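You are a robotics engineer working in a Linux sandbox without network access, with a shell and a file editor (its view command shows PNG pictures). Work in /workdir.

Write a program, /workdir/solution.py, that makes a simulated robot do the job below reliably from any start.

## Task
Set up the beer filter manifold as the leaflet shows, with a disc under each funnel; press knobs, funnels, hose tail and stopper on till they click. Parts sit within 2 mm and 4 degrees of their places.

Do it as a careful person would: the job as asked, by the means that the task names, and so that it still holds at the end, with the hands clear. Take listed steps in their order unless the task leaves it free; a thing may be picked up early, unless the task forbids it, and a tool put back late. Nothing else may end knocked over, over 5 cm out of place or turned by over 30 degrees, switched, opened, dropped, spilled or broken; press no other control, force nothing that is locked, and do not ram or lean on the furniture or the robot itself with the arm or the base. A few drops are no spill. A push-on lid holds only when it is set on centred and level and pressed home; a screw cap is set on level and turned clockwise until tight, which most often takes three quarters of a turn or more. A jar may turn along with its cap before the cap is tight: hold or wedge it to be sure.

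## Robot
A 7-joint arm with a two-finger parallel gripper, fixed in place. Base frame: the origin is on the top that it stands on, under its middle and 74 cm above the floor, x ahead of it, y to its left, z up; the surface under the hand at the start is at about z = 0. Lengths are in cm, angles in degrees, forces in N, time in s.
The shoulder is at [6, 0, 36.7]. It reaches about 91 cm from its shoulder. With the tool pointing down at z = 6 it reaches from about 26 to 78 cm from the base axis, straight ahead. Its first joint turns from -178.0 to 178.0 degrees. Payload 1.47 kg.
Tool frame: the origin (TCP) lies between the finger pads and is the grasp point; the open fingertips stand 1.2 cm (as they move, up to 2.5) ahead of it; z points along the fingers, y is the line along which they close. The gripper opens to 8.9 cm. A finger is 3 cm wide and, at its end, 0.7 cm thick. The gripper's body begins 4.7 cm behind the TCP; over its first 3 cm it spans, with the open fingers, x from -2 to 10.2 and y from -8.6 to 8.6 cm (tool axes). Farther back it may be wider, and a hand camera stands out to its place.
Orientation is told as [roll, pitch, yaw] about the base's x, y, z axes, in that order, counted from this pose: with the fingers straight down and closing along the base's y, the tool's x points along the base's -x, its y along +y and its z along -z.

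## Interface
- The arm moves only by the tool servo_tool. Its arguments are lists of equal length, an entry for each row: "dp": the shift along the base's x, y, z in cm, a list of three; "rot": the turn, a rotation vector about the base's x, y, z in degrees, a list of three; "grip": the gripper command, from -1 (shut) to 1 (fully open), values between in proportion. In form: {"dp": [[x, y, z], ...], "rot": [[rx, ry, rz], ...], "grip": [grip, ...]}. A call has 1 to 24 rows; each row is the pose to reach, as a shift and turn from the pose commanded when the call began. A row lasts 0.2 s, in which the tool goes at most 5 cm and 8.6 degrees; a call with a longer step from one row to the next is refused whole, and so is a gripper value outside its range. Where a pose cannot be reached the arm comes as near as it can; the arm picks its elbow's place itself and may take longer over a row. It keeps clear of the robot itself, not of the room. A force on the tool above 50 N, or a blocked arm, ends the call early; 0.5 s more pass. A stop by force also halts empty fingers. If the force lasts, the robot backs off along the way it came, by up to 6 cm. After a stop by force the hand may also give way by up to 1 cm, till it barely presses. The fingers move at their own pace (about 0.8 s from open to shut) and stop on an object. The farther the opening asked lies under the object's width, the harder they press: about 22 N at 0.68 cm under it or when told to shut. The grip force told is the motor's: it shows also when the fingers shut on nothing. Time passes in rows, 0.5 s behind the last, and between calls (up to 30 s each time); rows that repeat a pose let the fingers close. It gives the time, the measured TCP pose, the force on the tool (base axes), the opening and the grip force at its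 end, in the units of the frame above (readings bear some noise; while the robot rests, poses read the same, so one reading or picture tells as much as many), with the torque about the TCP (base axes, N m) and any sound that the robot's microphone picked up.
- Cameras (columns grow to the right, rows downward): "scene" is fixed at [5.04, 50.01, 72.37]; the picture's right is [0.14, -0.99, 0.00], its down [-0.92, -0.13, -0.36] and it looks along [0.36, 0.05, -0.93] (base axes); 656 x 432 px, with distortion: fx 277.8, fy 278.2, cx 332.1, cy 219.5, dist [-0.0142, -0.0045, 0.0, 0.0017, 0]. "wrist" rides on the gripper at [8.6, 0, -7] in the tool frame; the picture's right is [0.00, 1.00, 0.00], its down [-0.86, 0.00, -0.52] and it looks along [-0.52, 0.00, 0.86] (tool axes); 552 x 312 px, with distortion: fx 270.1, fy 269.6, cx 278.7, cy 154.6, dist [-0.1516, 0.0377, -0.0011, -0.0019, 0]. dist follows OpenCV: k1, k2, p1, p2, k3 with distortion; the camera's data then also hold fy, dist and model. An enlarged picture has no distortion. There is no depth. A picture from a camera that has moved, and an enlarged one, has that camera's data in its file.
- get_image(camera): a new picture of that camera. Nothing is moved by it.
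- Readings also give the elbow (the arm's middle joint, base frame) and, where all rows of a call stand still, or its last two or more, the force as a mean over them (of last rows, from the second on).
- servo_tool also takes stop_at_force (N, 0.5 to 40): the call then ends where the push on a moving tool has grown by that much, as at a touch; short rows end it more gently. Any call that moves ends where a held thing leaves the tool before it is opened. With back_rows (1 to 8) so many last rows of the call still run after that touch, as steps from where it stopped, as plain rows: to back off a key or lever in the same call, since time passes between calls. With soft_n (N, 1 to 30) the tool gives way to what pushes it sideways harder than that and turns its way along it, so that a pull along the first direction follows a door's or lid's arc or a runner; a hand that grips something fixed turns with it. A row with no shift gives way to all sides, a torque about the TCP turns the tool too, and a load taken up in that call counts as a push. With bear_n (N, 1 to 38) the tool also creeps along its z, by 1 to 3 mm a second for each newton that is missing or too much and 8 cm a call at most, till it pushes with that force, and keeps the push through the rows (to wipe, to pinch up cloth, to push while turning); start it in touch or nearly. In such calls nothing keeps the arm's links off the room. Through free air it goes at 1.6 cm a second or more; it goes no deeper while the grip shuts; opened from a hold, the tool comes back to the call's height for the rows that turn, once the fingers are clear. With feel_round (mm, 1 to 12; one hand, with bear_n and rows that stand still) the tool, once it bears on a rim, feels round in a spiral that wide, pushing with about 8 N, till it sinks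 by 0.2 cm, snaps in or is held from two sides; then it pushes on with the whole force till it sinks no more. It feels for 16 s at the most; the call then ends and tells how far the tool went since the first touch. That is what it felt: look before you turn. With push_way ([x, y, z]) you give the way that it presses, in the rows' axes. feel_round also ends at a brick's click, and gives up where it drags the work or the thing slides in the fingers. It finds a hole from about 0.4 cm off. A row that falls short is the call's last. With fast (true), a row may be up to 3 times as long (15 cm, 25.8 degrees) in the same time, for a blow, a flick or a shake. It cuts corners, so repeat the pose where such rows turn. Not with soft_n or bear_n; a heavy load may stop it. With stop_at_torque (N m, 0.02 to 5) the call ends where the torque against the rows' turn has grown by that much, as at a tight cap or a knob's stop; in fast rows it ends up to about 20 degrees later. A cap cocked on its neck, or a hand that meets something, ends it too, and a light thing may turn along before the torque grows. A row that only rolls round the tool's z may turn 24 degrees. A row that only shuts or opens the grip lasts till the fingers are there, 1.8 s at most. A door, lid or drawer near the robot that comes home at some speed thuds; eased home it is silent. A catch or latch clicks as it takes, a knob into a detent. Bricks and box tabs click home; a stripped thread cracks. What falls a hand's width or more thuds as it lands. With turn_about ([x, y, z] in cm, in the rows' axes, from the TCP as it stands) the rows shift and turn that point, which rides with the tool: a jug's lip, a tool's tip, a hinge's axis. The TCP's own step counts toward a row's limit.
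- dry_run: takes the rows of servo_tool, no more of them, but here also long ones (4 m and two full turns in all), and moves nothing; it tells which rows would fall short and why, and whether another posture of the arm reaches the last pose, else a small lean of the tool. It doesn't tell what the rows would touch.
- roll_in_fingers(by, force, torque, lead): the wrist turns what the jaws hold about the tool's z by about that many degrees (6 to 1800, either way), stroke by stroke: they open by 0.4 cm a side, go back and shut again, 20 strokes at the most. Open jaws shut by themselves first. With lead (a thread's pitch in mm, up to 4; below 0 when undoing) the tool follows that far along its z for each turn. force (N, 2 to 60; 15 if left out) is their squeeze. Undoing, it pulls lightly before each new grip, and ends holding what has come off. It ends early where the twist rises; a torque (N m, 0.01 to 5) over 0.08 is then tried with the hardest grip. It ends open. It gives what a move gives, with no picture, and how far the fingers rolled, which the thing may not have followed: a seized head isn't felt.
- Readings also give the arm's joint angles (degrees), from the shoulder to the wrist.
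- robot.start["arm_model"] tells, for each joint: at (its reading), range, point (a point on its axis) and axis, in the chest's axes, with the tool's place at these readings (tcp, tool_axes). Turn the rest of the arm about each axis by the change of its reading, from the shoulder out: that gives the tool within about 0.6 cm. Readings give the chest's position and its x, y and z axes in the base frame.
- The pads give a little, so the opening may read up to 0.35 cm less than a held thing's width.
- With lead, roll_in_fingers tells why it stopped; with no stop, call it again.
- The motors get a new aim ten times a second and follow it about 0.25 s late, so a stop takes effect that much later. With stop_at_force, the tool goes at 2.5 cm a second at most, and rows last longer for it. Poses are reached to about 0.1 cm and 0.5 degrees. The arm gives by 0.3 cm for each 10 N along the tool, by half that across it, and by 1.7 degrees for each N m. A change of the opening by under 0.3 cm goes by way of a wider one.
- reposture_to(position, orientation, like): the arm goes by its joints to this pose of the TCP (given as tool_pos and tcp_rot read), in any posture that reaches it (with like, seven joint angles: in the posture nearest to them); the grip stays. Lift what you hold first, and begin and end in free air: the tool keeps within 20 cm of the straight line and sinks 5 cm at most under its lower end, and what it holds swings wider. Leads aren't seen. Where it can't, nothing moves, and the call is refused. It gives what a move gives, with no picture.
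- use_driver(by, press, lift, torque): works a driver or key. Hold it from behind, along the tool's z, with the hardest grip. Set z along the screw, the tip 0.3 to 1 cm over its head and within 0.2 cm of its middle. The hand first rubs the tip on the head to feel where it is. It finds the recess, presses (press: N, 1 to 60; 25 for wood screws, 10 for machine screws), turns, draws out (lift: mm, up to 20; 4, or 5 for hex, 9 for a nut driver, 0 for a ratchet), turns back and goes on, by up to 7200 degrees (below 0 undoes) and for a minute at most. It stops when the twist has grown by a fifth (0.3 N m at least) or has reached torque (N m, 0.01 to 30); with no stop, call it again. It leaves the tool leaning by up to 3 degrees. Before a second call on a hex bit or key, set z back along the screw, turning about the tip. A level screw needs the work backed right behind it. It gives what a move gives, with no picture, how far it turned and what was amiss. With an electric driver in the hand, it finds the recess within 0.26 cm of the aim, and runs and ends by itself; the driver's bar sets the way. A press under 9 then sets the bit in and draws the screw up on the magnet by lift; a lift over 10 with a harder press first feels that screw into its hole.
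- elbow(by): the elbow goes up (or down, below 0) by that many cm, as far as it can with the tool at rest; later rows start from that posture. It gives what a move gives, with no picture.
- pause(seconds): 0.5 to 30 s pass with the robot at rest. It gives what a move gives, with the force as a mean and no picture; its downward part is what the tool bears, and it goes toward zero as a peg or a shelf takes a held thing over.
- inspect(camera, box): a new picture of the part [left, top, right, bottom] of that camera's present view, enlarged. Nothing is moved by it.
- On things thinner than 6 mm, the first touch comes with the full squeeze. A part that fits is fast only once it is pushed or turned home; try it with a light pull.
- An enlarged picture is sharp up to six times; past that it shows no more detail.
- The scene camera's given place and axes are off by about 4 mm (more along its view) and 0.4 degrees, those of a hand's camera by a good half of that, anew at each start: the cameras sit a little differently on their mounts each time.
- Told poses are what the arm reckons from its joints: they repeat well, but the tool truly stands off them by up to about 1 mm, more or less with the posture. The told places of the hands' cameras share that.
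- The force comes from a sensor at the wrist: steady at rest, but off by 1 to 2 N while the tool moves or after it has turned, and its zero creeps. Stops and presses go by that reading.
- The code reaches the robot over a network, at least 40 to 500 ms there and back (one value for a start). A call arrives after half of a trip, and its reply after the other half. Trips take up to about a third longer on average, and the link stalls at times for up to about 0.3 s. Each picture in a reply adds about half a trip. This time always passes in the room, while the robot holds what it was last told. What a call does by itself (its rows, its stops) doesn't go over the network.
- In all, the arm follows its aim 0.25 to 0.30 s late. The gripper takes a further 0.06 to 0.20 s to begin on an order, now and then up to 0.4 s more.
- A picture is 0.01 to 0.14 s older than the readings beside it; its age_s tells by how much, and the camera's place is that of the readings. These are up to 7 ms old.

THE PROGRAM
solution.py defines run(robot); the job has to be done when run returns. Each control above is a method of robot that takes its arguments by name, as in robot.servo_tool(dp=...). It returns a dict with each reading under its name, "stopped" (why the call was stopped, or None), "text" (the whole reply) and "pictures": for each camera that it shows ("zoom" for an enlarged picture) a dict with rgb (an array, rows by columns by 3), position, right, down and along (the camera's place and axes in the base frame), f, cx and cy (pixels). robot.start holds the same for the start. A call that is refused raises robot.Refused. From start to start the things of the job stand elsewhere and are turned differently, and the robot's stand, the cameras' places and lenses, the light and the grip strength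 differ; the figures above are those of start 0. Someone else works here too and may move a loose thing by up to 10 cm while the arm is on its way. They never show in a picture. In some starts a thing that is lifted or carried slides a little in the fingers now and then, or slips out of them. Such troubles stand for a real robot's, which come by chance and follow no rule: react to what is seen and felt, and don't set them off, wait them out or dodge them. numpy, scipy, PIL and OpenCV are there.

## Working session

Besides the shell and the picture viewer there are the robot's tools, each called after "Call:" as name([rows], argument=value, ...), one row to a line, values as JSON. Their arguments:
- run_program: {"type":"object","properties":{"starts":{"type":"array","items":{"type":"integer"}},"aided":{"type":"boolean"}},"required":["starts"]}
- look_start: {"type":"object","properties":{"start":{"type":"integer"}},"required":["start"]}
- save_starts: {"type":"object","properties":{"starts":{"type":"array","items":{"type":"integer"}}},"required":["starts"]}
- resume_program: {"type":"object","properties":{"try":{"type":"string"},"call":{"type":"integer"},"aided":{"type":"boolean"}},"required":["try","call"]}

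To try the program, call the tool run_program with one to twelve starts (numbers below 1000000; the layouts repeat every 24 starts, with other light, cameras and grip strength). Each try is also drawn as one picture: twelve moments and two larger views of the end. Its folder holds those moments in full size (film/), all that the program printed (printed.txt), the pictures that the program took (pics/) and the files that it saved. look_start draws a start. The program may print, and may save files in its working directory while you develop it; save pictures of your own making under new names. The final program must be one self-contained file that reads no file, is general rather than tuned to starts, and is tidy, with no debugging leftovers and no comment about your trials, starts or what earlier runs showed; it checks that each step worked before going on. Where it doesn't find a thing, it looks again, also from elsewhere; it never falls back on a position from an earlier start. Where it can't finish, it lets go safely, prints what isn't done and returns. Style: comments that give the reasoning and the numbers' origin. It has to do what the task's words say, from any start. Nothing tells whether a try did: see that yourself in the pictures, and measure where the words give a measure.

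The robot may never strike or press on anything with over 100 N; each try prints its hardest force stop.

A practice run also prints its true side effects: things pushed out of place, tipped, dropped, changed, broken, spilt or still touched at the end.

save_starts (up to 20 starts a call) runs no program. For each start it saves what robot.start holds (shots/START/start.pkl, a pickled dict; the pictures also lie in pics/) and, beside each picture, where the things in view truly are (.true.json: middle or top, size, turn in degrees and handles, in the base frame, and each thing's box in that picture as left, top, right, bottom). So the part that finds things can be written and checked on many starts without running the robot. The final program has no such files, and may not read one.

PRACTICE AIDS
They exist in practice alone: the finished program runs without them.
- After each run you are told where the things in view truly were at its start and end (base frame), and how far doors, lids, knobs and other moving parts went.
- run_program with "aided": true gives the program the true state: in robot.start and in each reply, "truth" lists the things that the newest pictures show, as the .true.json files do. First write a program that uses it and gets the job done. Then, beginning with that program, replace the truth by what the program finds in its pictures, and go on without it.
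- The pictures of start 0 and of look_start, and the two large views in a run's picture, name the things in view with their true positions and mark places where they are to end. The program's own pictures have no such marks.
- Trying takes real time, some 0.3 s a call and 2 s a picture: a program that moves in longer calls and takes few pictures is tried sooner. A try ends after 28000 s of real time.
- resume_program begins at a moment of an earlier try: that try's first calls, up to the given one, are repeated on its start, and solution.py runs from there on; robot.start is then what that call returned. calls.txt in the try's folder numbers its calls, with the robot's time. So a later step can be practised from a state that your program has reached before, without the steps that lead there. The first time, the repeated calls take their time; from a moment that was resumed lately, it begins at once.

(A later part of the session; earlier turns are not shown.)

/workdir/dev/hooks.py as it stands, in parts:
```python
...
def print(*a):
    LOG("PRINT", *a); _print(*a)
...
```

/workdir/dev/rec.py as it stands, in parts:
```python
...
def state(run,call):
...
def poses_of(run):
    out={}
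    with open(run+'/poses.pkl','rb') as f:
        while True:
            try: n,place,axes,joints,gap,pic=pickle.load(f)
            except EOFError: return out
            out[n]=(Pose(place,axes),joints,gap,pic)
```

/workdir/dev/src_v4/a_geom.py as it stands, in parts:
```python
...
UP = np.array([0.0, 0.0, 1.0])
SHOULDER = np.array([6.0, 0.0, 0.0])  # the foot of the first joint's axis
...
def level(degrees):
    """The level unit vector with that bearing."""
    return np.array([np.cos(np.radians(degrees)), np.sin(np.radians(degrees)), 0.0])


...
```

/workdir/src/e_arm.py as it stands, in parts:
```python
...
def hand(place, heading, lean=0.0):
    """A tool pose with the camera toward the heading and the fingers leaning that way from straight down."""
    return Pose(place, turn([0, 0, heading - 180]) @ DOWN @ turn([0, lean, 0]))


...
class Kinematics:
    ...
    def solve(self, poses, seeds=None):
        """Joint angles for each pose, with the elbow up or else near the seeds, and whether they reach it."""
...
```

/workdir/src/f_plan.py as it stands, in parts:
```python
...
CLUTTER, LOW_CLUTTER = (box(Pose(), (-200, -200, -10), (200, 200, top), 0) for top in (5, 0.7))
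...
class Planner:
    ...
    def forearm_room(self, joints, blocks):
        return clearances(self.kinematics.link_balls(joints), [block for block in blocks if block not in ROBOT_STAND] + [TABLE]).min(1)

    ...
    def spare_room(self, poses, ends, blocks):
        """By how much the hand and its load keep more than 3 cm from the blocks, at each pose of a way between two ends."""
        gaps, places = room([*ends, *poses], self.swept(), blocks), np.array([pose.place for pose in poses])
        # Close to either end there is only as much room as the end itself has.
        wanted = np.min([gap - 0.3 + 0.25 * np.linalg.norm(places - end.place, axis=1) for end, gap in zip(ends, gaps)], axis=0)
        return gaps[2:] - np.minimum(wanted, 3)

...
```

```bash
cd /workdir; cat src/g_bench.py; ls runs/066_start131 | head -20; cat dev/rec.py
```

```text
UNEXPLORED = box(Pose(), (-200, -200, 0), (200, 200, 31), 0)  # nothing on the table is taller than the leaflet


def ground_room(spots, blocks):
    """How far each spot on the table, and the air above it, is from the blocks."""
    return room([Pose(spot) for spot in spots], np.array([[0, 0, z, 0] for z in (1, 4, 8, 16)], float), blocks)


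class Bench:
    """What is known of the table and the things on it, and the looks that keep it up to date."""

    def __init__(self, arm, planner):
        self.arm, self.planner, self.stations, self.manifold = arm, planner, manifold_stations(), None
        self.leaflet, self.fixtures, self.racks, self.loose, self.doubted = [], [UNEXPLORED], [], [], []
        self.table, self.home, self.sweeps = None, None, 0  # home is where the manifold was first measured

    def surroundings(self, *but):
        loose = [block for thing in self.loose if thing not in but for block in thing.blocks()]
        return ROBOT_STAND + POST + self.leaflet + self.fixtures + self.racks + loose

    def manifold_blocks(self, pose, *but):
        return manifold_frame_blocks(pose) + [block for station in self.stations if station not in but for block in station.blocks(pose)]

    def blocks(self, *but):
        return self.surroundings(*but) + (self.manifold_blocks(self.manifold, *but) if self.manifold else [])

    def can_shift(self, shift):
        """Can the manifold be drawn that way without meeting anything or leaving the table?"""
        points = np.array(list(itertools.product(np.arange(-18.6, 19), np.arange(-6, 6.1), np.arange(0.4, 19, 1.5))))
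        points = points[np.min([block.distance(points) for block in self.manifold_blocks(Pose())], axis=0) < 0]
        balls = placed(np.c_[points, np.full(len(points), 0.7)], [self.manifold.shifted(shift * t) for t in np.linspace(0, 1, 12)])
        gaps = clearances(balls, self.surroundings())
        return (gaps.min(0) > np.minimum(gaps[0] - 0.1, 0.3)).all() and self.table.distance(balls[-1, :, :3]).max() < -3

    def pieces(self):
        return [piece for station in self.stations for piece in station.pieces(Pose())]

    def missing(self, kind):
        """How many parts of the kind are neither on the manifold nor known to be on the table."""
        wanted = sum(taken is kind for station in self.stations for taken, _ in station.takes[station.filled:])
        return wanted - sum(thing.kind is kind for thing in self.loose)

    def go(self, pose, joints):
        if not (self.arm.load and self.planner.carry(self.lane(self.arm.aim.place, pose.place), pose, joints, self.blocks())):
            self.planner.travel(pose, joints, self.blocks())

    def lane(self, start, end):
        """Points on the table from start to end, where a part that slipped out would be easiest to get back."""
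        spots = np.array([(x, y, 0.0) for x, y in grid(range(-9, 73, 3), range(-66, 67, 3)) if 24 < apart((x, y), SHOULDER) < 68])
        spots = np.vstack([start * [1, 1, 0], end * [1, 1, 0], spots])
        stands, manifold, anything = (ground_room(spots, blocks) for blocks in
                                      (ROBOT_STAND + self.leaflet, manifold_frame_blocks(self.manifold), self.blocks()))
        # What rolls off the table, or under the robot's plate or the leaflet, is lost, and what rolls under the pipe nearly so.
        lost = np.maximum(np.minimum(-self.table.distance(spots), stands), 0)
        risk = 1 + 40 * np.exp(-lost / 5) + 12 * np.exp(-manifold / 4) + 4 * np.exp(-anything / 3)
        lengths = cdist(spots, spots) + 1e-3
        # Longer steps are a last resort, for ends beyond the grid.
        costs = lengths * (risk + risk[:, None]) * np.where(lengths < 7, 1, lengths)
        before, chosen = dijkstra(costs, indices=1, return_predecessors=True)[1], [0]
        while chosen[-1] != 1:
            chosen.append(before[chosen[-1]])
        return spots[chosen]

    def views_of(self, point, span, distance, headings, lean=15):
        """Pictures of the point and that much (cm) round it, from as near those headings as may be."""
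        views = []
        for heading in headings:
            stance = self.planner.viewpoint(point, distance, heading, self.blocks(), lean)
            if stance is None:
                raise Setback("there is nowhere to look from")
            self.go(stance.arrival, stance.joints)
            views.append(self.arm.close_view(point, span))
        return views

    def sweep(self):
        """Pictures of all the table within reach, from an arc round the robot that differs from the last one."""
        radius, offset = ((40, 0), (44, 9), (38, -5))[self.sweeps % 3]
        views, size = [], np.tile(self.arm.lens["rgb"].shape[1::-1], 2)
        self.sweeps += 1
        for i, heading in enumerate(offset + np.arange(-108, 109, 18) * (1 if self.arm.joints[0] < 0 else -1)):
            tool = hand(SHOULDER + radius * level(heading) + 45 * UP, heading + 90, 18)
            self.go(tool, self.arm.kinematics.solve([tool])[0][0])
            self.leaflet, self.fixtures, self.racks, self.loose = [], [UNEXPLORED], [], []
            # The picture's wide side lies along the reach. Its inner half needs only every other stop.
            views += [self.arm.enlarged(size * [left, 0.045, left + 0.507, 0.552]) for left in (0.428, 0.138)[:2 - i % 2]]
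        return views

    def survey(self):
        """Find everything afresh."""
        if self.home is None:
            self.arm.rig = Rig()
        chart = Chart(self.sweep())
        balance(self.arm.rig, chart.views)
        table = find_table(chart)
        leaflet, manifold = find_leaflet(chart, table), find_manifold(chart, self.pieces())
        if self.home is None:
            manifold = calibrate(self.arm.rig, chart.views, self.pieces(), manifold)
        manifold, score = fit(chart.views, self.pieces(), manifold, (0.5, 0.5, FIXED), (FIXED, FIXED, 1), 0.4)
        if leaflet is None or score < LIKELY:
            raise Setback("the leaflet or the manifold did not show")
        self.manifold, self.table, self.leaflet, self.fixtures = manifold, table, leaflet_blocks(leaflet), []
        self.racks = find_racks(chart, self.blocks())
        self.add_parts(chart)
        if self.home is None:
            # Close views from all sides tell the camera's mounting and the joints' zeros, which the fine work rests on.
            middle, outward = manifold.place + 8 * UP, bearing(manifold.place - SHOULDER)
            views = self.views_of(middle, 7, 16, outward + np.array([0, 90, -90, 180]), lean=0)
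            views += self.views_of(middle, 9, 18, outward + np.array([90, -90]), lean=30)
            self.manifold = calibrate(self.arm.rig, views + chart.views, self.pieces(), manifold)
            if match(views, [(shape, self.manifold @ own) for shape, own in self.pieces()]) < (SURE if self.sweeps < 3 else LIKELY):
                raise Setback("the views of the manifold did not agree")
            self.home = self.manifold

    def add_parts(self, chart, near=None):
        # Those that are easiest to tell come first, and rule out their places for the others.
        for kind in (FUNNEL, LID, DISC, KNOB, TAIL, HEAD, STOPPER):
            if self.missing(kind) > 0:
                for thing in find_parts(chart, kind, self.missing(kind), self.table, self.blocks(), self.racks, near, self.doubted):
                    self.loose.append(thing)
                    self.fixtures += thing.stand()

    def look_round(self, point):
        """Bring the loose parts near the point up to date."""
        spot = np.array([point[0], point[1], 2.0])
        views = self.views_of(spot, 15, 38, bearing(spot - SHOULDER) + np.array([70, 0, -70]))
        for thing in [thing for thing in self.loose if apart(thing.middle, spot) < 12]:
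            seen = refine(views, thing, self.blocks(thing), 0.5)
            if seen.score < SURE or not seen.is_like(thing, 0.7):
                self.loose.remove(thing)
        self.add_parts(Chart(views), spot)

    def look_under(self):
        """Look aslant under the pipe and under the robot's plate, where a small part may have rolled."""
        side = bearing(self.manifold.axes[:, 1])
        looks = [(self.manifold.apply([x, 0, 1]), side + back) for back in (0, 180) for x in (-13, -4.7, 4.7, 13)]
        looks += [(np.array([x, y, 1.0]), heading) for x, y, heading in ((13, -6, 0), (13, 6, 0), (12, 18, 30), (3, 20, 90), (-8, 20, 80))]
        views = []
        for point, heading in looks:
            with contextlib.suppress(Setback):
                views += self.views_of(point, 8, 26, [heading], lean=-25)
        self.add_parts(Chart(views))

    def close_look(self, thing):
        """The part as it shows from here, or None if it isn't where it was."""
        view, blocks = self.arm.close_view(thing.middle, thing.kind.shape.bound + 1.2), self.blocks(thing)
        screens = screens_near(blocks, thing.middle)
        if not thing.shows_in(view, screens):
            return thing
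        # From afar, the two ends of a knob or a stopper look alike. A disc's ends are alike.
        poses = [thing.pose] + [thing.pose.turned(180 * thing.pose.axes[:, 0], thing.middle)] * (thing.kind is not DISC)
        guesses = [thing] + [scan(view.reduced(thing.middle, 12), thing.kind, pose, 1.5, screens) for pose in poses]
        seen = max((refine([view], guess, blocks) for guess in guesses), key=lambda other: other.score + 0.05 * other.is_like(thing, 9, 90))
        return grounded(seen, view.camera.place, 0.35) if seen.score > LIKELY else None

    def bears_out(self, thing):
        """Does a part that showed only weakly still show from three more sides?"""
        headings = bearing(thing.middle - SHOULDER) + np.array([] if thing.score > CERTAIN else [110, 0, -110])
        views = self.views_of(thing.middle, thing.kind.shape.bound + 1.2, 24, headings, lean=-10)
        return not views or refine(views, thing, self.blocks(thing)).score > LIKELY

    def realign(self, spot):
        """Correct the manifold's place and turn by a wide view round that spot of it, as work may have shifted it."""
        about, held = spot + 6 * UP, self.arm.load_pieces()
        views = [self.arm.close_view(self.manifold.apply(about), 14)]
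        guess = slid(views, self.pieces(), self.manifold, about, held)[0]
        pose, score = fit(views, self.pieces(), guess, (0.5, 0.5, FIXED), (FIXED, FIXED, 1), 0.4, about, held)
        if score > max(LIKELY, 0.1 + match(views, [(shape, self.manifold @ own) for shape, own in self.pieces()], held)):
            self.manifold = pose

    def locate(self, station, view):
        """Correct the manifold's place by what the view shows of the station; False if it isn't there."""
        held, about = self.arm.load_pieces(), station.seat(Pose()).place
        pose, score = max((fit([view], station.pieces(Pose()), self.manifold, (0.5, 0.5, FIXED), [FIXED] * 3, reach, about, held)
                           for reach in (0.3, 0.9)), key=lambda pair: pair[1])
        if score > LIKELY:
            self.manifold = pose
        return score > LIKELY

    def is_unmoved(self, station):
        """Does the manifold round the station still show where it was measured?"""
        view = self.arm.close_view(station.seat(self.manifold).place, 12)
        pieces = [piece for other in self.stations if apart(other.spot, station.spot) < 12 for piece in other.pieces(self.manifold)]
        return match([view], pieces, self.arm.load_pieces()) > 0.25

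    def on_station(self, station, layer, views):
        """The station's part of that layer as the views show it, in its seat or on its rim, and whether it is seated."""
        kind, seat = station.takes[layer][0], station.seat(self.manifold, layer)
        screens, middle = station.pieces(self.manifold)[:layer + 1] + self.arm.load_pieces(), kind.middle(seat)
        # It may be in, on top of the rim, or caught on one side. The seat's own rings would mislead a fit from one start.
        caught = [seat.shifted(UP * kind.entry / 2).turned(6 * level(a), middle) for a in range(0, 360, 60)]
        coarse = views[0].reduced(middle, 20)
        guesses = sorted((scan(coarse, kind, pose, 1.5, screens) for pose in [seat, seat.shifted(UP * kind.entry), *caught]),
                         key=lambda guess: -guess.score)
        fits = [fit(views, [(kind.shape, Pose())], pose, [0.5] * 3, [turns] * 3, 0.25, kind.shape.middle, screens)
                for pose, turns in [(seat, 1), (seat, 5)] + [(guess.pose, 5) for guess in guesses[:4]]]
        things = [Thing(kind, pose, score * max(colour_match(view, kind, pose) for view in views)) for pose, score in fits]

        def is_seated(thing):
            # Caught on one side, a part tilts by 5 degrees or more. Its size tells its height only roughly,
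            # so its place is read off at the seat's height.
            spot = views[0].at_height(views[0].pixels(thing.middle), middle[2])
            return thing.score > LIKELY and thing.tilt < 2.5 and abs(thing.middle[2] - middle[2]) < kind.entry / 2 and apart(spot, middle) < 0.35

        best = max(things, key=lambda thing: thing.score + 0.06 * is_seated(thing))
        return best, is_seated(best)

    def is_ready(self, station, view):
        """Does the view show a socket's next seat free, and the part that it is on in its place?"""
        layer = station.filled
        return station.fitting is not SOCKET or (self.on_station(station, layer, [view])[0].score < SURE
                                                 and (layer == 0 or self.on_station(station, layer - 1, [view])[1]))

    def inspect(self, station, layer):
        """Go and look at the station's part of that layer from two sides, aslant, so that a tilt shows."""
        kind, seat = station.takes[layer][0], station.seat(self.manifold, layer)
        headings = bearing(self.arm.tool.axes[:, 1]) + np.array([90, 180])
        views = self.views_of(kind.middle(seat), kind.shape.bound + 1.5, 19 + kind.shape.height / 2, headings, lean=-10)
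        self.realign(station.spot)
        return self.on_station(station, layer, views[::-1])

    def clear_ground(self, near, *but):
        """The spot within easy reach, and well in from the table's edge, that has most room round it."""
        spots = np.array([SHOULDER + r * level(a) for r in range(38, 58, 4) for a in range(-100, 101, 4)])
        spots = spots[self.table.distance(spots) < -13]
        return spots[np.argmax(np.minimum(ground_room(spots, self.blocks(*but)), 13) - 0.06 * np.linalg.norm(spots - near, axis=1))]
calls.txt
film
film.png
log.txt
m081_seat.jpg
m086_lookknob.jpg
m089_lookknob.jpg
m105_seat.jpg
m109_lookknob.jpg
m112_lookknob.jpg
m123_loadknob.jpg
m129_checkknob.jpg
m133_seat.jpg
m138_lookknob.jpg
m141_lookknob.jpg
m153_loadknob.jpg
m163_checkknob.jpg
m167_seat.jpg
m173_lookknob.jpg
m176_lookknob.jpg
"""recorded views of a run, by call number, with the Job state of that step"""
import sys,glob,re,pickle,os
sys.path.insert(0,'/workdir/dev'); from ld import load
for _f in sorted(glob.glob('/workdir/src/[a-h]*.py')): exec(compile(open(_f).read(),_f,'exec'))
def toldof(p): return Pose(p['position'],np.array([p[k] for k in ('right','down','along')]).T)
def picture(run,call):
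    calls=[int(l.split()[0]) for l in open(run+'/calls.txt') if l.strip().endswith('inspect')]
    files=sorted(glob.glob(run+'/pics/*_zoom.png'),key=lambda f:int(os.path.basename(f).split('_')[0]))
    return load(files[calls.index(call)-len(calls)])
def state(run,call):
    f=max((f for f in glob.glob(run+'/state*.pkl') if int(re.findall(r'\d+',f)[-1])<call),key=lambda f:int(re.findall(r'\d+',f)[-1]))
    g=globals(); c={n:v for n,v in g.items() if isinstance(v,(Kind,Shape,Block)) or isinstance(v,type)}
    c.update({"shape"+k.name:k.shape for k in KINDS}); c.update({"stand%d"%i:b for i,b in enumerate(ROBOT_STAND)}); c['robot']=None
    class U(pickle.Unpickler):
        def persistent_load(self,n): return c[n]
    job=U(open(f,'rb')).load(); d=job.arm.__dict__
    if "told" not in d: d.update(told=d.pop("tool"), command=d.pop("aim"), offset=Pose()); job.arm.rig.zeros = np.zeros(7)
    if not hasattr(job.bench, "leaflet"): job.bench.leaflet, job.bench.fixtures = job.bench.fixtures[:4], job.bench.fixtures[4:]
    return job
def view_at(run,call,gap):
    job=state(run,call); p=picture(run,call); told=toldof(p); tool=told@job.arm.mount.inverse()
    job.arm.told,job.arm.offset,job.arm.gap=tool,Pose(),gap
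    return job,View(p,told,job.arm.rig,finger_screens(tool,gap))
def lines(run,pat):
    return [(int(re.search(r'#(\d+)',l).group(1)),l.strip()) for l in open(run+'/log.txt') if re.search(pat,l)]
def marked(view,pieces,screens=(),text=''):
    im=np.ascontiguousarray(np.clip(view.picture["rgb"][...,::-1]*1.15,0,255).astype(np.uint8))
    for p in Outline(view,pieces,screens).pixels: cv2.circle(im,tuple((p*16).astype(int).tolist()),14,(0,255,0),-1,cv2.LINE_AA,4)
    cv2.putText(im,text,(4,300),0,0.55,(0,0,255),2); return im
def grid_sheet(ims,cols,out='/tmp/a.png',k=1.0):
    ims=[cv2.resize(i,(int(552*k),int(312*k)),interpolation=cv2.INTER_AREA) for i in ims]; ims=ims+[ims[0]*0]*(-len(ims)%cols)
    cv2.imwrite(out,np.vstack([np.hstack(ims[i:i+cols]) for i in range(0,len(ims),cols)]))
def poses_of(run):
    out={}
    with open(run+'/poses.pkl','rb') as f:
        while True:
            try: n,place,axes,joints,gap,pic=pickle.load(f)
            except EOFError: return out
            out[n]=(Pose(place,axes),joints,gap,pic)
```

```bash
cd /workdir; python dev/brief.py runs/066_start12[6-9] runs/066_start130 | cut -c1-200; head -8 runs/066_start131/calls.txt | cut -c1-250; grep -l "no clear way" runs/0[56]*/log.txt
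```

```text
===== runs/066_start126
   #72 found 17; weak: tail[34.4, -28.1, 1.0]:0.64t87 
#72 PLAN valve knob [14.81, 26.52, 0.0] t0 -> left valve a0 w2.4 tip [0.0, 0.25] gaps 1.05 0.8
   #103 PRINT Looking again, as the valve knob is not home. 
   #116 PRESSED ['snap'] 
#151 PLAN valve knob [45.32, 45.61, 0.0] t0 -> right valve a-13 w2.4 tip [-0.09, 0.56] gaps 4.06 0.8
   #166 look none 
   #167 PRINT Looking again, as the valve knob is not where it was. 
   #176 look_round [45.37, 45.54, 1.0] gone [] new [('valve knob', [41.1, 42.6, 1.0], 0, np.float64(0.86))] 
#176 PLAN valve knob [41.1, 42.63, 0.0] t0 -> right valve a-13 w2.4 tip [-0.09, 0.56] gaps 4.73 0.79
   #212 PRINT Looking again, as the valve knob is not home. 
   #225 PRESSED ['snap'] 
#232 PLAN hose tail [34.35, -28.13, 0.97] t87 -> [-1.72, -43.77, 1.04] a-90 w2.1 tip [-0.5, 1.0] gaps 0.33 10.36
#255 PLAN hose tail [-1.68, -43.79, 1.04] t89 -> red port a-40 w2.1 tip [0.3, 1.52] gaps 1.75 0.27
   #276 carry False len 49.86 of 45.7 s 0.0 calls 0 dj 137.19 
#331 PLAN filter head [7.14, -28.02, 0.0] t0 -> left socket a0 w4.8 tip [0.0, 3.48] gaps 4.97 2.48
   #351 STOPPED stopped in row 10: the held thing left the tool; the commanded pose is now the measured one [7.11, -27.94, 9.55] [0.2, -0.6, 0.5] 0.0 
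   #351 PRINT Looking again, as it slipped out of the fingers. 
   #363 look_round [7.11, -27.96, 9.57] gone [] new [('filter head', [7.6, -27.8, 2.6], 0, np.float64(0.78))] 
#524 PLAN disc [28.76, -26.03, 1.8] t0 -> middle socket a0 w4.0 tip [0.0, -0.9] gaps 0.3 4.68
   #577 check disc True 0.85 dz -0.02 off 0.11 tilt 2.23 views 1 
#663 PLAN funnel [5.27, 36.86, 0.0] t0 -> middle socket a0 w5.6 tip [0.0, 4.3] gaps 6.52 4.32
   #667 below disc True 0.99 dz -0.09 off 0.09 tilt 0.54 views 1 
#788 PLAN lid [56.65, 47.39, 0.0] t0 -> right socket a0 w1.6 tip [0.0, 1.15] gaps 4.09 4.03
   #850 END (1163s)
===== runs/066_start127
   #74 found 17; weak: tail[50.6, -12.7, 1.1]:0.65t90 
#106 PLAN valve knob [44.71, 20.78, 0.0] t0 -> middle valve a0 w2.4 tip [0.0, 0.25] gaps 3.9 0.82
   #136 PRINT Looking again, as the valve knob is not home. 
   #149 PRESSED ['snap'] 
#156 PLAN valve knob [13.61, 53.35, 0.0] t0 -> right valve a-13 w2.4 tip [0.52, 0.52] gaps 10.61 0.41
   #188 PRINT Looking again, as the valve knob is not home. 
   #201 PRESSED ['snap'] 
#209 PLAN hose tail [50.56, -12.73, 1.07] t90 -> [7.41, 40.43, 1.04] a-90 w2.1 tip [-0.55, 1.5] gaps 0.52 7.51
#232 PLAN hose tail [7.41, 40.47, 1.04] t90 -> red port a-55 w2.1 tip [0.0, 2.1] gaps 2.57 0.13
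#509 PLAN disc [31.98, -25.17, 1.8] t0 -> right socket a-6 w4.0 tip [-0.12, -0.84] gaps 0.3 3.7
   #537 insert True [-0.19, 0.01, -1.5] F [-0.0, -0.13, -0.3] [] 
#626 PLAN funnel [55.93, 55.14, 0.0] t0 -> right socket a6 w5.6 tip [-0.44, 4.25] gaps 8.3 4.3
   #639 look 0.96 d [-0.24, 0.31, 0.0] tilt 0.0 low 0.0 along% -0.09 
#723 PLAN lid [35.93, 67.17, 0.0] t0 -> right socket a6 w1.6 tip [0.06, 1.25] gaps 29.17 4.26
   #733 look 0.96 d [-0.37, 0.1, 0.0] tilt 0.0 low 0.0 along% 0.01 
   #781 END (1048s)
===== runs/066_start128
   #72 found 17; weak:  
#127 PLAN valve knob [44.08, 51.29, 0.0] t0 -> right valve a0 w2.4 tip [0.0, 0.25] gaps 4.2 0.67
   #155 FEEL [0.0, -0.04, 0.83] 
#538 PLAN funnel [13.36, 50.9, 0.0] t0 -> right socket a0 w5.6 tip [0.0, 4.3] gaps 17.76 4.38
   #550 look none 
   #551 PRINT Looking again, as the funnel is not where it was. 
   #560 look_round [13.22, 50.99, 3.4] gone [] new [('funnel', [11.1, 57.7, 3.4], 0, np.float64(0.93))] 
#648 PLAN lid [-1.42, 31.46, 0.0] t0 -> right socket a0 w1.6 tip [0.0, 1.15] gaps 4.07 4.62
   #664 carry False len 72.0 of 49.33 s 0.0 calls 0 dj 79.72 
   #706 END (904s)
===== runs/066_start129
   #74 found 17; weak:  
#103 PLAN valve knob [48.62, 37.03, 0.0] t0 -> middle valve a0 w2.4 tip [0.0, 0.25] gaps 2.8 0.8
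   #134 PRINT Looking again, as the valve knob is not home. 
   #147 PRESSED ['snap'] 
#664 PLAN lid [36.51, 62.78, 0.0] t0 -> right socket a0 w1.6 tip [0.0, 1.15] gaps 28.45 4.45
   #674 look none 
   #675 PRINT Looking again, as the lid is not where it was. 
   #685 look_round [36.51, 62.78, 1.4] gone [] new [('lid', [32.5, 69.8, 1.4], 0, np.float64(0.94))] 
#685 PLAN lid [32.55, 69.75, 0.0] t0 -> right socket a6 w1.6 tip [-0.54, 1.29] gaps 32.86 3.84
   #740 END (858s)
===== runs/066_start130
   #73 found 17; weak:  
#101 PLAN valve knob [23.91, 41.22, 0.0] t0 -> middle valve a-6 w2.4 tip [-0.06, 0.4] gaps 3.95 0.85
   #135 PRINT Looking again, as the valve knob is not home. 
   #148 PRESSED ['snap'] 
#157 PLAN valve knob [42.21, 44.4, 0.0] t0 -> right valve a6 w2.4 tip [0.06, 0.4] gaps 3.84 0.83
   #189 PRINT Looking again, as the valve knob is not home. 
   #203 PRESSED ['snap'] 
#304 PLAN filter head [44.62, -41.58, 1.0] t0 -> middle socket a0 w4.8 tip [0.0, 3.48] gaps 5.36 2.77
   #314 look 0.75 d [0.24, -0.12, -1.0] tilt 0.0 low 0.0 along% 0.04 
   #315 PRINT Looking again, as the filter head lies otherwise than it seemed. 
#315 PLAN filter head [44.86, -41.7, 0.0] t0 -> middle socket a0 w4.8 tip [0.0, 3.48] gaps 6.12 2.49
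   #335 STOPPED stopped in row 12: the held thing left the tool; the commanded pose is now the measured one [44.86, -41.71, 10.92] [-0.2, -0.3, 0.3] 0.0 
   #335 PRINT Looking again, as it slipped out of the fingers. 
   #346 look_round [44.86, -41.69, 10.92] gone [] new [('filter head', [45.7, -42.0, 1.7], 67, np.float64(0.64))] 
#346 PLAN filter head [48.02, -42.93, 0.7] t67 -> middle socket a-40 w4.8 tip [-0.74, 3.74] gaps 3.32 3.15
#637 PLAN funnel [11.81, 47.56, 0.0] t0 -> right socket a0 w5.6 tip [0.0, 4.3] gaps 13.19 5.12
   #641 below disc True 0.99 dz -0.09 off 0.1 tilt 1.17 views 1 
#731 PLAN lid [35.29, 37.59, 0.0] t0 -> right socket a0 w1.6 tip [0.0, 1.15] gaps 7.47 4.18
   #782 END (978s)
1 1.4 s servo_tool
2 5.1 s servo_tool
3 8.8 s servo_tool
4 11.9 s reposture_to
5 14.6 s reposture_to
6 17.4 s reposture_to
7 18.8 s pause
8 19.2 s inspect
runs/066_start131/log.txt
```

```bash
cd /workdir; export OMP_NUM_THREADS=1; cat > /tmp/t1.py <<'E'
exec(open('dev/rec.py').read())
run='runs/066_start131'
P=poses_of(run)
for n in sorted(P)[:8]:
    p,j,g,_=P[n]; print(n,p.place.round(1),np.round(j,1),g)
import os; print([f for f in os.listdir(run) if f.startswith('state')][:5])
job=state(run,1) if os.path.exists(run+'/state000.pkl') else state(run,2)
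arm=job.arm; pl=job.planner
print(arm.joints, arm.tool.place, arm.kinematics.limits.T)
heading=(-108 if arm.joints[0]<0 else 108)
tool=hand(SHOULDER+40*level(heading)+45*UP, heading+90, 18)
js=arm.kinematics.solve([tool])[0][0]; print(js)
blocks=job.bench.blocks()
corners=[arm.joints,js]
joints=np.linspace(arm.joints,js,20)
poses=arm.kinematics.poses(joints)
print(np.array([p.place for p in poses]).round(1))
print(pl.spare_room(poses,(poses[0],poses[-1]),blocks+[CLUTTER]).round(1))
print(pl.forearm_room(joints,blocks).round(1))
E
python /tmp/t1.py
```

```text
8 [-2.6 37.  45. ] [  94.9  -17.5   -2.5  115.7   17.    85.4 -102.4] 8.88
9 [-2.6 37.  45. ] [  94.9  -17.5   -2.5  115.7   17.    85.4 -102.4] 8.88
12 [ 9.3 37.8 45. ] [  72.4  -17.7    1.4  115.8   18.    85.6 -103.4] 8.88
15 [20.9 35.  45. ] [  55.5  -17.7    0.4  115.9   17.7   85.5 -103.4] 8.88
16 [20.9 35.  45. ] [  55.5  -17.7    0.4  115.9   17.7   85.5 -103.4] 8.88
19 [30.9 28.6 45. ] [  37.3  -17.5    0.3  115.7   18.    85.8 -103.3] 8.88
22 [38.5 19.7 45. ] [  20.4  -17.4   -0.4  115.6   17.8   85.7 -103.1] 8.88
23 [38.5 19.7 45. ] [  20.4  -17.4   -0.4  115.6   17.8   85.7 -103.1] 8.88
['state383.pkl', 'state003.pkl', 'state536.pkl', 'state002.pkl', 'state747.pkl']
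[  82.2   54.3 -120.9  113.2   44.9   98.8  135.2] [46.15 -3.34 42.02] [[-170. -111. -170.   30. -170.  -90. -170.]
 [ 170.  113.  170.  178.  170.  173.  170.]]
[ 9.75027039e+01 -1.37529074e+01  2.78548661e-04  1.12303816e+02
  1.77520391e+01  8.50810778e+01 -1.02606777e+02]
[[46.1 -3.4 42. ]
 [46.4 -1.  38.8]
 [46.3  1.8 35.8]
 [45.8  4.9 33.2]
 [44.9  8.4 31. ]
 [43.6 12.  29.3]
 [41.8 15.7 28. ]
 [39.6 19.5 27.2]
 [37.1 23.2 26.9]
 [34.2 26.7 27. ]
 [30.9 29.9 27.6]
 [27.4 32.8 28.6]
 [23.6 35.4 29.9]
 [19.6 37.4 31.6]
 [15.4 39.  33.6]
 [11.1 40.  35.8]
 [ 6.7 40.4 38. ]
 [ 2.3 40.2 40.4]
 [-2.1 39.4 42.7]
 [-6.4 38.  45. ]]
[  6.8   3.2  -0.3  -3.3  -5.8  -7.9  -9.3 -10.  -10.   -9.2  -8.6  -8.3
  -7.5  -6.1  -4.1  -1.8   0.7   3.5   6.5   8.4]
[13.4 13.1 12.8 12.5 12.2 11.9 11.6 11.3 11.  10.7 10.5 10.3 10.3 10.3
 10.6 10.6  9.7  8.2  6.2  3.1]
```

```bash
cd /workdir; cat src/a_geom.py src/b_view.py
```

```text
import contextlib
import itertools
import re

import cv2
import numpy as np
from scipy.sparse.csgraph import dijkstra
from scipy.spatial.distance import cdist
from scipy.spatial.transform import Rotation

UP = np.array([0.0, 0.0, 1.0])
SHOULDER = np.array([6.0, 0.0, 0.0])  # the foot of the first joint's axis


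def unit(v):
    v = np.asarray(v, float)
    return v / np.maximum(np.linalg.norm(v, axis=-1, keepdims=True), 1e-12)


def turn(vector):
    """The matrix of a rotation vector in degrees."""
    return Rotation.from_rotvec(np.asarray(vector, float), degrees=True).as_matrix()


def turn_vector(matrix):
    return Rotation.from_matrix(matrix).as_rotvec(degrees=True)


def swing(a, b):
    """The rotation vector of the shortest turn from direction a to direction b."""
    normal = np.cross(a, b)
    if np.linalg.norm(normal) < 1e-9:
        normal = across(a)
    return unit(normal) * angle(a, b)


def angle(a, b):
    return np.degrees(np.arctan2(np.linalg.norm(np.cross(a, b)), np.dot(a, b)))


def across(axis):
    """Some unit vector at right angles to the axis."""
    return unit(np.cross(axis, np.eye(3)[np.argmin(np.abs(axis))]))


def wrap(degrees):
    return (degrees + 180.0) % 360.0 - 180.0


def bearing(v):
    return np.degrees(np.arctan2(v[1], v[0]))


def level(degrees):
    """The level unit vector with that bearing."""
    return np.array([np.cos(np.radians(degrees)), np.sin(np.radians(degrees)), 0.0])


def apart(a, b):
    """The distance between two points as seen from above."""
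    return np.hypot(a[0] - b[0], a[1] - b[1])


class Pose:
    """A rigid motion: the place and the axes (columns) of one frame in another."""

    def __init__(self, place=(0.0, 0.0, 0.0), axes=np.eye(3)):
        self.place, self.axes = np.array(place, float), np.array(axes, float)

    def __matmul__(self, other):
        return Pose(self.apply(other.place), self.axes @ other.axes)

    def inverse(self):
        return Pose(-self.place @ self.axes, self.axes.T)

    def apply(self, points):
        return np.asarray(points, float) @ self.axes.T + self.place

    def local(self, points):
        return (np.asarray(points, float) - self.place) @ self.axes

    def shifted(self, shift):
        return Pose(self.place + shift, self.axes)

    def turned(self, vector, about):
        matrix = turn(vector)
        return Pose(about + matrix @ (self.place - about), matrix @ self.axes)

    @property
    def axis(self):
        return self.axes[:, 2]


class Shape:
    """A solid of revolution, given by its half section: (radius, height) corners, counterclockwise.

    Unseen are the corners that make no edge in a picture. Inner is the weight of an edge with the solid on
    both of its sides, which may not show at all.
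    """

    CELL = 0.02

    def __init__(self, section, unseen=(), inner=0.25):
        self.section, self.inner = np.array(section, float), inner
        self.radius, self.height = self.section.max(0)
        self.bottom = self.section[:, 1].min()
        self.middle = np.array([0.0, 0.0, (self.bottom + self.height) / 2])
        self.bound = np.hypot(self.radius, (self.height - self.bottom) / 2)
        self.rims = [i for i, (r, _) in enumerate(self.section) if r > 0 and i not in unseen]
        cells = (self.section - [0, self.bottom]) / self.CELL + [0, 1]
        size = np.ceil(cells.max(0)).astype(int) + 3
        solid = np.zeros(size[::-1], np.uint8)
        cv2.fillPoly(solid, [np.round(cells * 16).astype(np.int32)], 1, shift=4)
        # Worn down by two cells, so that a point on the surface does not hide itself.
        self.solid = cv2.erode(solid, np.ones((5, 5), np.uint8)).astype(bool)
        self.known = {}

    def hides(self, points, eye):
        """Which of the points (own frame) does the solid hide from the eye?"""
        ways = unit(eye - points)
        nearest = np.einsum("ij,ij->i", self.middle - points, ways)
        close = np.linalg.norm(points + nearest[:, None] * ways - self.middle, axis=1) < self.bound
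        steps = np.maximum(nearest[close, None] + np.arange(-self.bound, self.bound, 0.06), 0)
        samples = points[close, None] + steps[..., None] * ways[close, None]
        rows = np.clip((samples[..., 2] - self.bottom) / self.CELL + 1.5, 0, len(self.solid) - 1)
        columns = np.minimum(np.hypot(samples[..., 0], samples[..., 1]) / self.CELL + 0.5, self.solid.shape[1] - 1)
        hidden = np.zeros(len(points), bool)
        hidden[close] = self.solid[rows.astype(int), columns.astype(int)].any(1)
        return hidden

    def edges(self, eye, spacing):
        """Points, tangents and weights (own frame) of the rims and side outlines that show from the eye."""
        sight = eye - self.middle
        # As the solid is round, eyes at about the same slant and distance share one result, turned about the axis.
        key = round(angle(sight, UP) / 1.5), round(10 * np.log(np.linalg.norm(sight))), round(4 * np.log(spacing))
            slant = np.radians(1.5 * key[0])
            self.known[key] = self.trace(self.middle + np.exp(key[1] / 10) * np.array([np.sin(slant), 0, np.cos(slant)]), np.exp(key[2] / 4))
        points, tangents, weights = self.known[key]
        axes = turn(UP * bearing(sight))
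        return points @ axes.T, tangents @ axes.T, weights

    def trace(self, eye, spacing):
        points, tangents = [], []
        for r, z in self.section[self.rims]:
            # Spread evenly as the eye sees the rim, not as it is.
            phi = np.linspace(0, 2 * np.pi, 361)
            ring, along = np.c_[r * np.cos(phi), r * np.sin(phi), z + 0 * phi], np.c_[-np.sin(phi), np.cos(phi), 0 * phi]
            length = np.cumsum(np.linalg.norm(np.cross(along, unit(eye - ring)), axis=1)) * r * phi[1]
            chosen = np.searchsorted(length, np.arange(spacing / 2, length[-1], spacing))
            points.append(ring[chosen])
            tangents.append(along[chosen])
        for (r0, z0), (r1, z1) in zip(self.section, self.section[1:]):
            if z1 - z0 < 0.2 or r0 == 0:
                continue
            # A cone's outline lies where its normal is at right angles to the line of sight.
            cosine = (r0 + (r1 - r0) / (z1 - z0) * (eye[2] - z0)) / max(eye[0], 1e-6)
            if abs(cosine) < 1:
                for phi in np.arccos(cosine) * np.array([-1, 1]):
                    ends = np.array([[r * np.cos(phi), r * np.sin(phi), z] for r, z in ((r0, z0), (r1, z1))])
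                    count = int(np.linalg.norm(np.cross(ends[1] - ends[0], unit(eye - ends[0]))) / spacing) + 1
                    points.append(ends[0] + np.outer((np.arange(count) + 0.5) / count, ends[1] - ends[0]))
                    tangents.append(np.tile(unit(ends[1] - ends[0]), (count, 1)))
        points, tangents = np.vstack(points), np.vstack(tangents)
        seen = ~self.hides(points, eye)
        points, tangents = points[seen], tangents[seen]
        ways = unit(points - eye)
        aside = 0.15 * unit(np.cross(tangents, ways))
        behind = points + 2 * self.bound * ways
        inner = self.hides(behind + aside, eye) & self.hides(behind - aside, eye)
        # Rims that fall on one line share its weight, or any straight edge would pass for all of them.
        gaps = cdist(ways, ways) * np.linalg.norm(eye - self.middle) / spacing
        crowd = np.exp(-0.5 * (gaps / 0.6) ** 2).sum(1) / 1.5  # 1 for a point of a lone line
        return points, tangents, np.where(inner, self.inner, 1.0) / np.maximum(crowd, 1)
# Hue, its spread, and the least and most saturation, read from pictures balanced on the table.
COLOURS = {"green": (128, 30, 0.25, 1), "red": (2, 14, 0.4, 1), "blue": (217, 20, 0.35, 1), "amber": (33, 12, 0.22, 0.7),
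           "ivory": (40, 30, 0.07, 0.22), "shaded ivory": (40, 30, 0.07, 0.22),
           "pale": (50, 50, 0.035, 0.11), "steel": (0, 180, 0, 0.1), "black": (0, 180, 0, 0.3)}


class Rig:
    """What is learnt about the robot: how the hand's camera sits against its told place, its colour cast, and the joints' zeros."""

    def __init__(self):
        self.error, self.cast, self.zeros = Pose(), np.ones(3, np.float32), np.zeros(7)


class View:
    """An enlarged (and so undistorted) picture, with its edge field, its camera's told pose and the joints' points and axes."""

    def __init__(self, picture, told, rig, screens=(), hinges=()):
        self.picture, self.told, self.rig, self.screens, self.hinges, self.tints = picture, told, rig, list(screens), hinges, {}
        self.f, self.centre, rgb = picture["f"], np.array([picture["cx"], picture["cy"]]), np.ascontiguousarray(picture["rgb"])
        # A picture is pure black where it reaches beyond what the camera sees.
        self.valid = cv2.dilate(255 * (rgb.max(2) > 0).astype(np.uint8), np.ones((3, 3), np.uint8))
        self.valid = cv2.erode(self.valid, np.ones((11, 11), np.uint8), borderValue=0)
        self.rgb = cv2.GaussianBlur(rgb.astype(np.float32), (0, 0), 0.9)
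        self.slopes = [cv2.Sobel(self.rgb, cv2.CV_32F, *order, scale=1 / 8) for order in ((1, 0), (0, 1))]
        # Most of a picture is bare table, so the lower slopes measure the grain.
        self.grain = max(np.percentile(np.append(np.linalg.norm(self.slopes[0], axis=2)[self.valid > 0], 0), 35), 0.25)
        self.field = edge_field(*self.slopes, self.grain) * (self.valid > 0)[..., None]

    @property
    def camera(self):
        return self.told @ self.rig.error

    def reduced(self, point, scale):
        """The same view with no more than about that many pixels to the centimetre at the point."""
        factor = max(scale / self.scale(point), 0.08)
        if factor > 0.7:
            return self
        cx, cy = (self.centre + 0.5) * factor - 0.5
        rgb = cv2.resize(self.picture["rgb"], None, fx=factor, fy=factor, interpolation=cv2.INTER_AREA)
        return View(dict(self.picture, rgb=rgb, f=self.f * factor, cx=cx, cy=cy), self.told, self.rig, self.screens)

    def tint(self, colour):
        """1 where the picture has that colour, else 0. The table counts as neutral grey."""
        if colour not in self.tints:
            rgb = cv2.GaussianBlur(self.rgb, (0, 0), 0.8) / self.rig.cast
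            hue, saturation, value = cv2.split(cv2.cvtColor(rgb, cv2.COLOR_RGB2HSV))
            middle, spread, least, most = COLOURS[colour]
            fits = (np.abs(wrap(hue - middle)) <= spread) & (saturation >= least) & (saturation <= most)
            if colour in ("black", "ivory", "pale"):
                small = cv2.resize(np.clip(value, 0, 255).astype(np.uint8), None, fx=1 / 8, fy=1 / 8, interpolation=cv2.INTER_AREA)
                around = cv2.resize(cv2.medianBlur(small, 19), value.shape[::-1])
                fits &= value < 0.75 * around if colour == "black" else value > 1.15 * around
            self.tints[colour] = (fits & (self.valid > 0)).astype(np.float32)
        return self.tints[colour]

    def pixels(self, points):
        seen = self.camera.local(points)
        return seen[..., :2] / np.maximum(seen[..., 2:], 0.1) * self.f + self.centre

    def rays(self, pixels):
        flat = (np.asarray(pixels, float) - self.centre) / self.f
        return np.concatenate([flat, np.ones_like(flat[..., :1])], -1) @ self.camera.axes.T

    def at_height(self, pixels, z):
        rays = self.rays(pixels)
        return self.camera.place + rays * (z - self.camera.place[2]) / np.minimum(rays[..., 2:], -1e-3)

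    def scale(self, point):
        """Pixels to the centimetre at that point."""
        return self.f / max(self.camera.local(point)[2], 1.0)

    def shows(self, points):
        return sample(self.valid, self.pixels(points)) > 200

    def sees(self, points, screens=()):
        seen = self.shows(points)
        seen[seen] = ~is_screened(points[seen], self.camera.place, [*self.screens, *screens])
        return seen

    def margin(self, point):
        """How far (pixels) the point lies inside the picture's border."""
        pixel = self.pixels(point)
        return min(*pixel, *(self.valid.shape[::-1] - pixel))


def is_screened(points, eye, screens):
    """Which of the points does one of the screens ((shape, pose) pairs) hide from the eye?"""
    hidden = np.zeros(len(points), bool)
    for shape, pose in screens:
        if not hidden.all():
            hidden[~hidden] = shape.hides(pose.local(points[~hidden]), pose.local(eye))
    return hidden


def sample(image, pixels):
    """The image's values at fractional pixels; 0 outside it."""
    pixels = np.asarray(pixels, np.float32)
    if pixels.size == 0:
        return np.zeros(pixels.shape[:-1] + image.shape[2:], image.dtype)
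    grid = pixels if pixels.ndim == 3 else pixels.reshape(-1, 1, 2)
    return cv2.remap(image, np.ascontiguousarray(grid), None, cv2.INTER_LINEAR).reshape(pixels.shape[:-1] + image.shape[2:])


def edge_field(dx, dy, grain):
    """Edge directions as doubled angles (so their sign drops out): length 1 for a sharp edge, 0 for grain and shading."""
    xx, yy, xy = (dx * dx).sum(2), (dy * dy).sum(2), (dx * dy).sum(2)
    # Shading keeps its slope when it is blurred; an edge loses most of it.
    kept = (dx * cv2.GaussianBlur(dx, (0, 0), 3.5) + dy * cv2.GaussianBlur(dy, (0, 0), 3.5)).sum(2) / (xx + yy + 1e-6)
    return np.dstack([xx - yy, 2 * xy]) * (np.clip(3.5 * (1 - kept), 0, 1) / (xx + yy + (3 * grain) ** 2))[..., None]


class Outline:
    """The edges that a view should show of the pieces ((shape, pose) pairs), as a point every few pixels."""

    def __init__(self, view, pieces, screens=(), spacing=4.0):
        eye, found = view.camera.place, []
        for shape, pose in pieces:
            points, tangents, weights = np.zeros((0, 3)), np.zeros((0, 3)), np.zeros(0)
            if view.margin(pose.apply(shape.middle)) > -1.5 * shape.bound * view.scale(pose.place):
                points, tangents, weights = shape.edges(pose.local(eye), spacing / view.scale(pose.place))
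            points, tangents = pose.apply(points), tangents @ pose.axes.T
            seen = view.sees(points, [other for other in [*pieces, *screens] if other[1] is not pose])
            found.append((points[seen], tangents[seen], weights[seen]))
        self.points, tangents, self.weights = (np.concatenate(column) for column in zip(*found))
        self.view, self.pixels = view, view.pixels(self.points)
        across_x, across_y = unit(view.pixels(self.points + 0.01 * tangents) - self.pixels).T[::-1] * [[-1], [1]]
        self.normals = np.c_[across_x, across_y]
        self.doubled = np.c_[across_x ** 2 - across_y ** 2, 2 * across_x * across_y]

    def support(self):
        """The weighted sum of how well the picture's edges follow it: 1 a point if perfectly, 0 by chance."""
        return float((sample(self.view.field, self.pixels) * self.doubled).sum(1) @ self.weights)


class EdgeSearch:
    """The picture's edges within reach (pixels) of each point of an outline, measured along its normal."""

    def __init__(self, outline, reach):
        view, normals, seen = outline.view, outline.normals, outline.view.camera.local(outline.points)
        steps = np.arange(-reach, reach + 0.1, 0.5)
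        grid = outline.pixels[:, None] + steps[:, None] * normals[:, None]
        dx, dy = (sample(slope, grid) for slope in view.slopes)
        slope = np.linalg.norm(dx * normals[:, None, :1] + dy * normals[:, None, 1:], axis=2)
        before, here, after = slope[:, :-2], slope[:, 1:-1], slope[:, 2:]
        self.offsets = steps[1:-1] + 0.25 * np.clip((after - before) / np.maximum(2 * here - before - after, 1e-6), -2, 2)
        strength = np.maximum((sample(view.field, grid[:, 1:-1]) * outline.doubled[:, None]).sum(2), 0)
        self.strength = strength ** 2 * ((here > before) & (here >= after))
        # How many pixels each point moves along its normal for a shift of 1 cm in the room.
        rates = np.c_[normals, -(normals * seen[:, :2]).sum(1) / seen[:, 2]] * view.f / seen[:, 2:]
        self.rates, self.points, self.weights = rates @ view.camera.axes.T, outline.points, outline.weights

    def motion(self, about, axes=np.eye(3)):
        """The same for shifts along the axes (cm) and turns round them (degrees), as six columns."""
        return np.c_[self.rates @ axes, np.radians(np.cross(self.points - about, self.rates) @ axes)]


def settle(searches, rates, spreads, blurs, so_far=0.0):
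    """The change of the unknowns that lays the outlines on the picture's edges.

    Each point is drawn to the edges near it, with a range (blurs, pixels) that shrinks step by step,
    so that it ends on one edge or lets go. Spreads are the unknowns' expected sizes.
    """
    offsets, strength, trust = (np.concatenate([getattr(s, name) for s in searches]) for name in ("offsets", "strength", "weights"))
    change, stiffness = np.zeros(rates.shape[1]), 4 / np.asarray(spreads, float) ** 2
    for blur in np.repeat(blurs, 3):
        pull = strength * np.exp(-0.5 * ((offsets - (rates @ change)[:, None]) / blur) ** 2)
        total = pull.sum(1)
        aims, weights = (pull * offsets).sum(1) / (total + 1e-9), np.sqrt(trust) * total / (total + 0.2) / blur ** 2
        change = np.linalg.solve((rates.T * weights) @ rates + np.diag(stiffness),
                                 rates.T @ (weights * aims) - stiffness * so_far)
    return change
```

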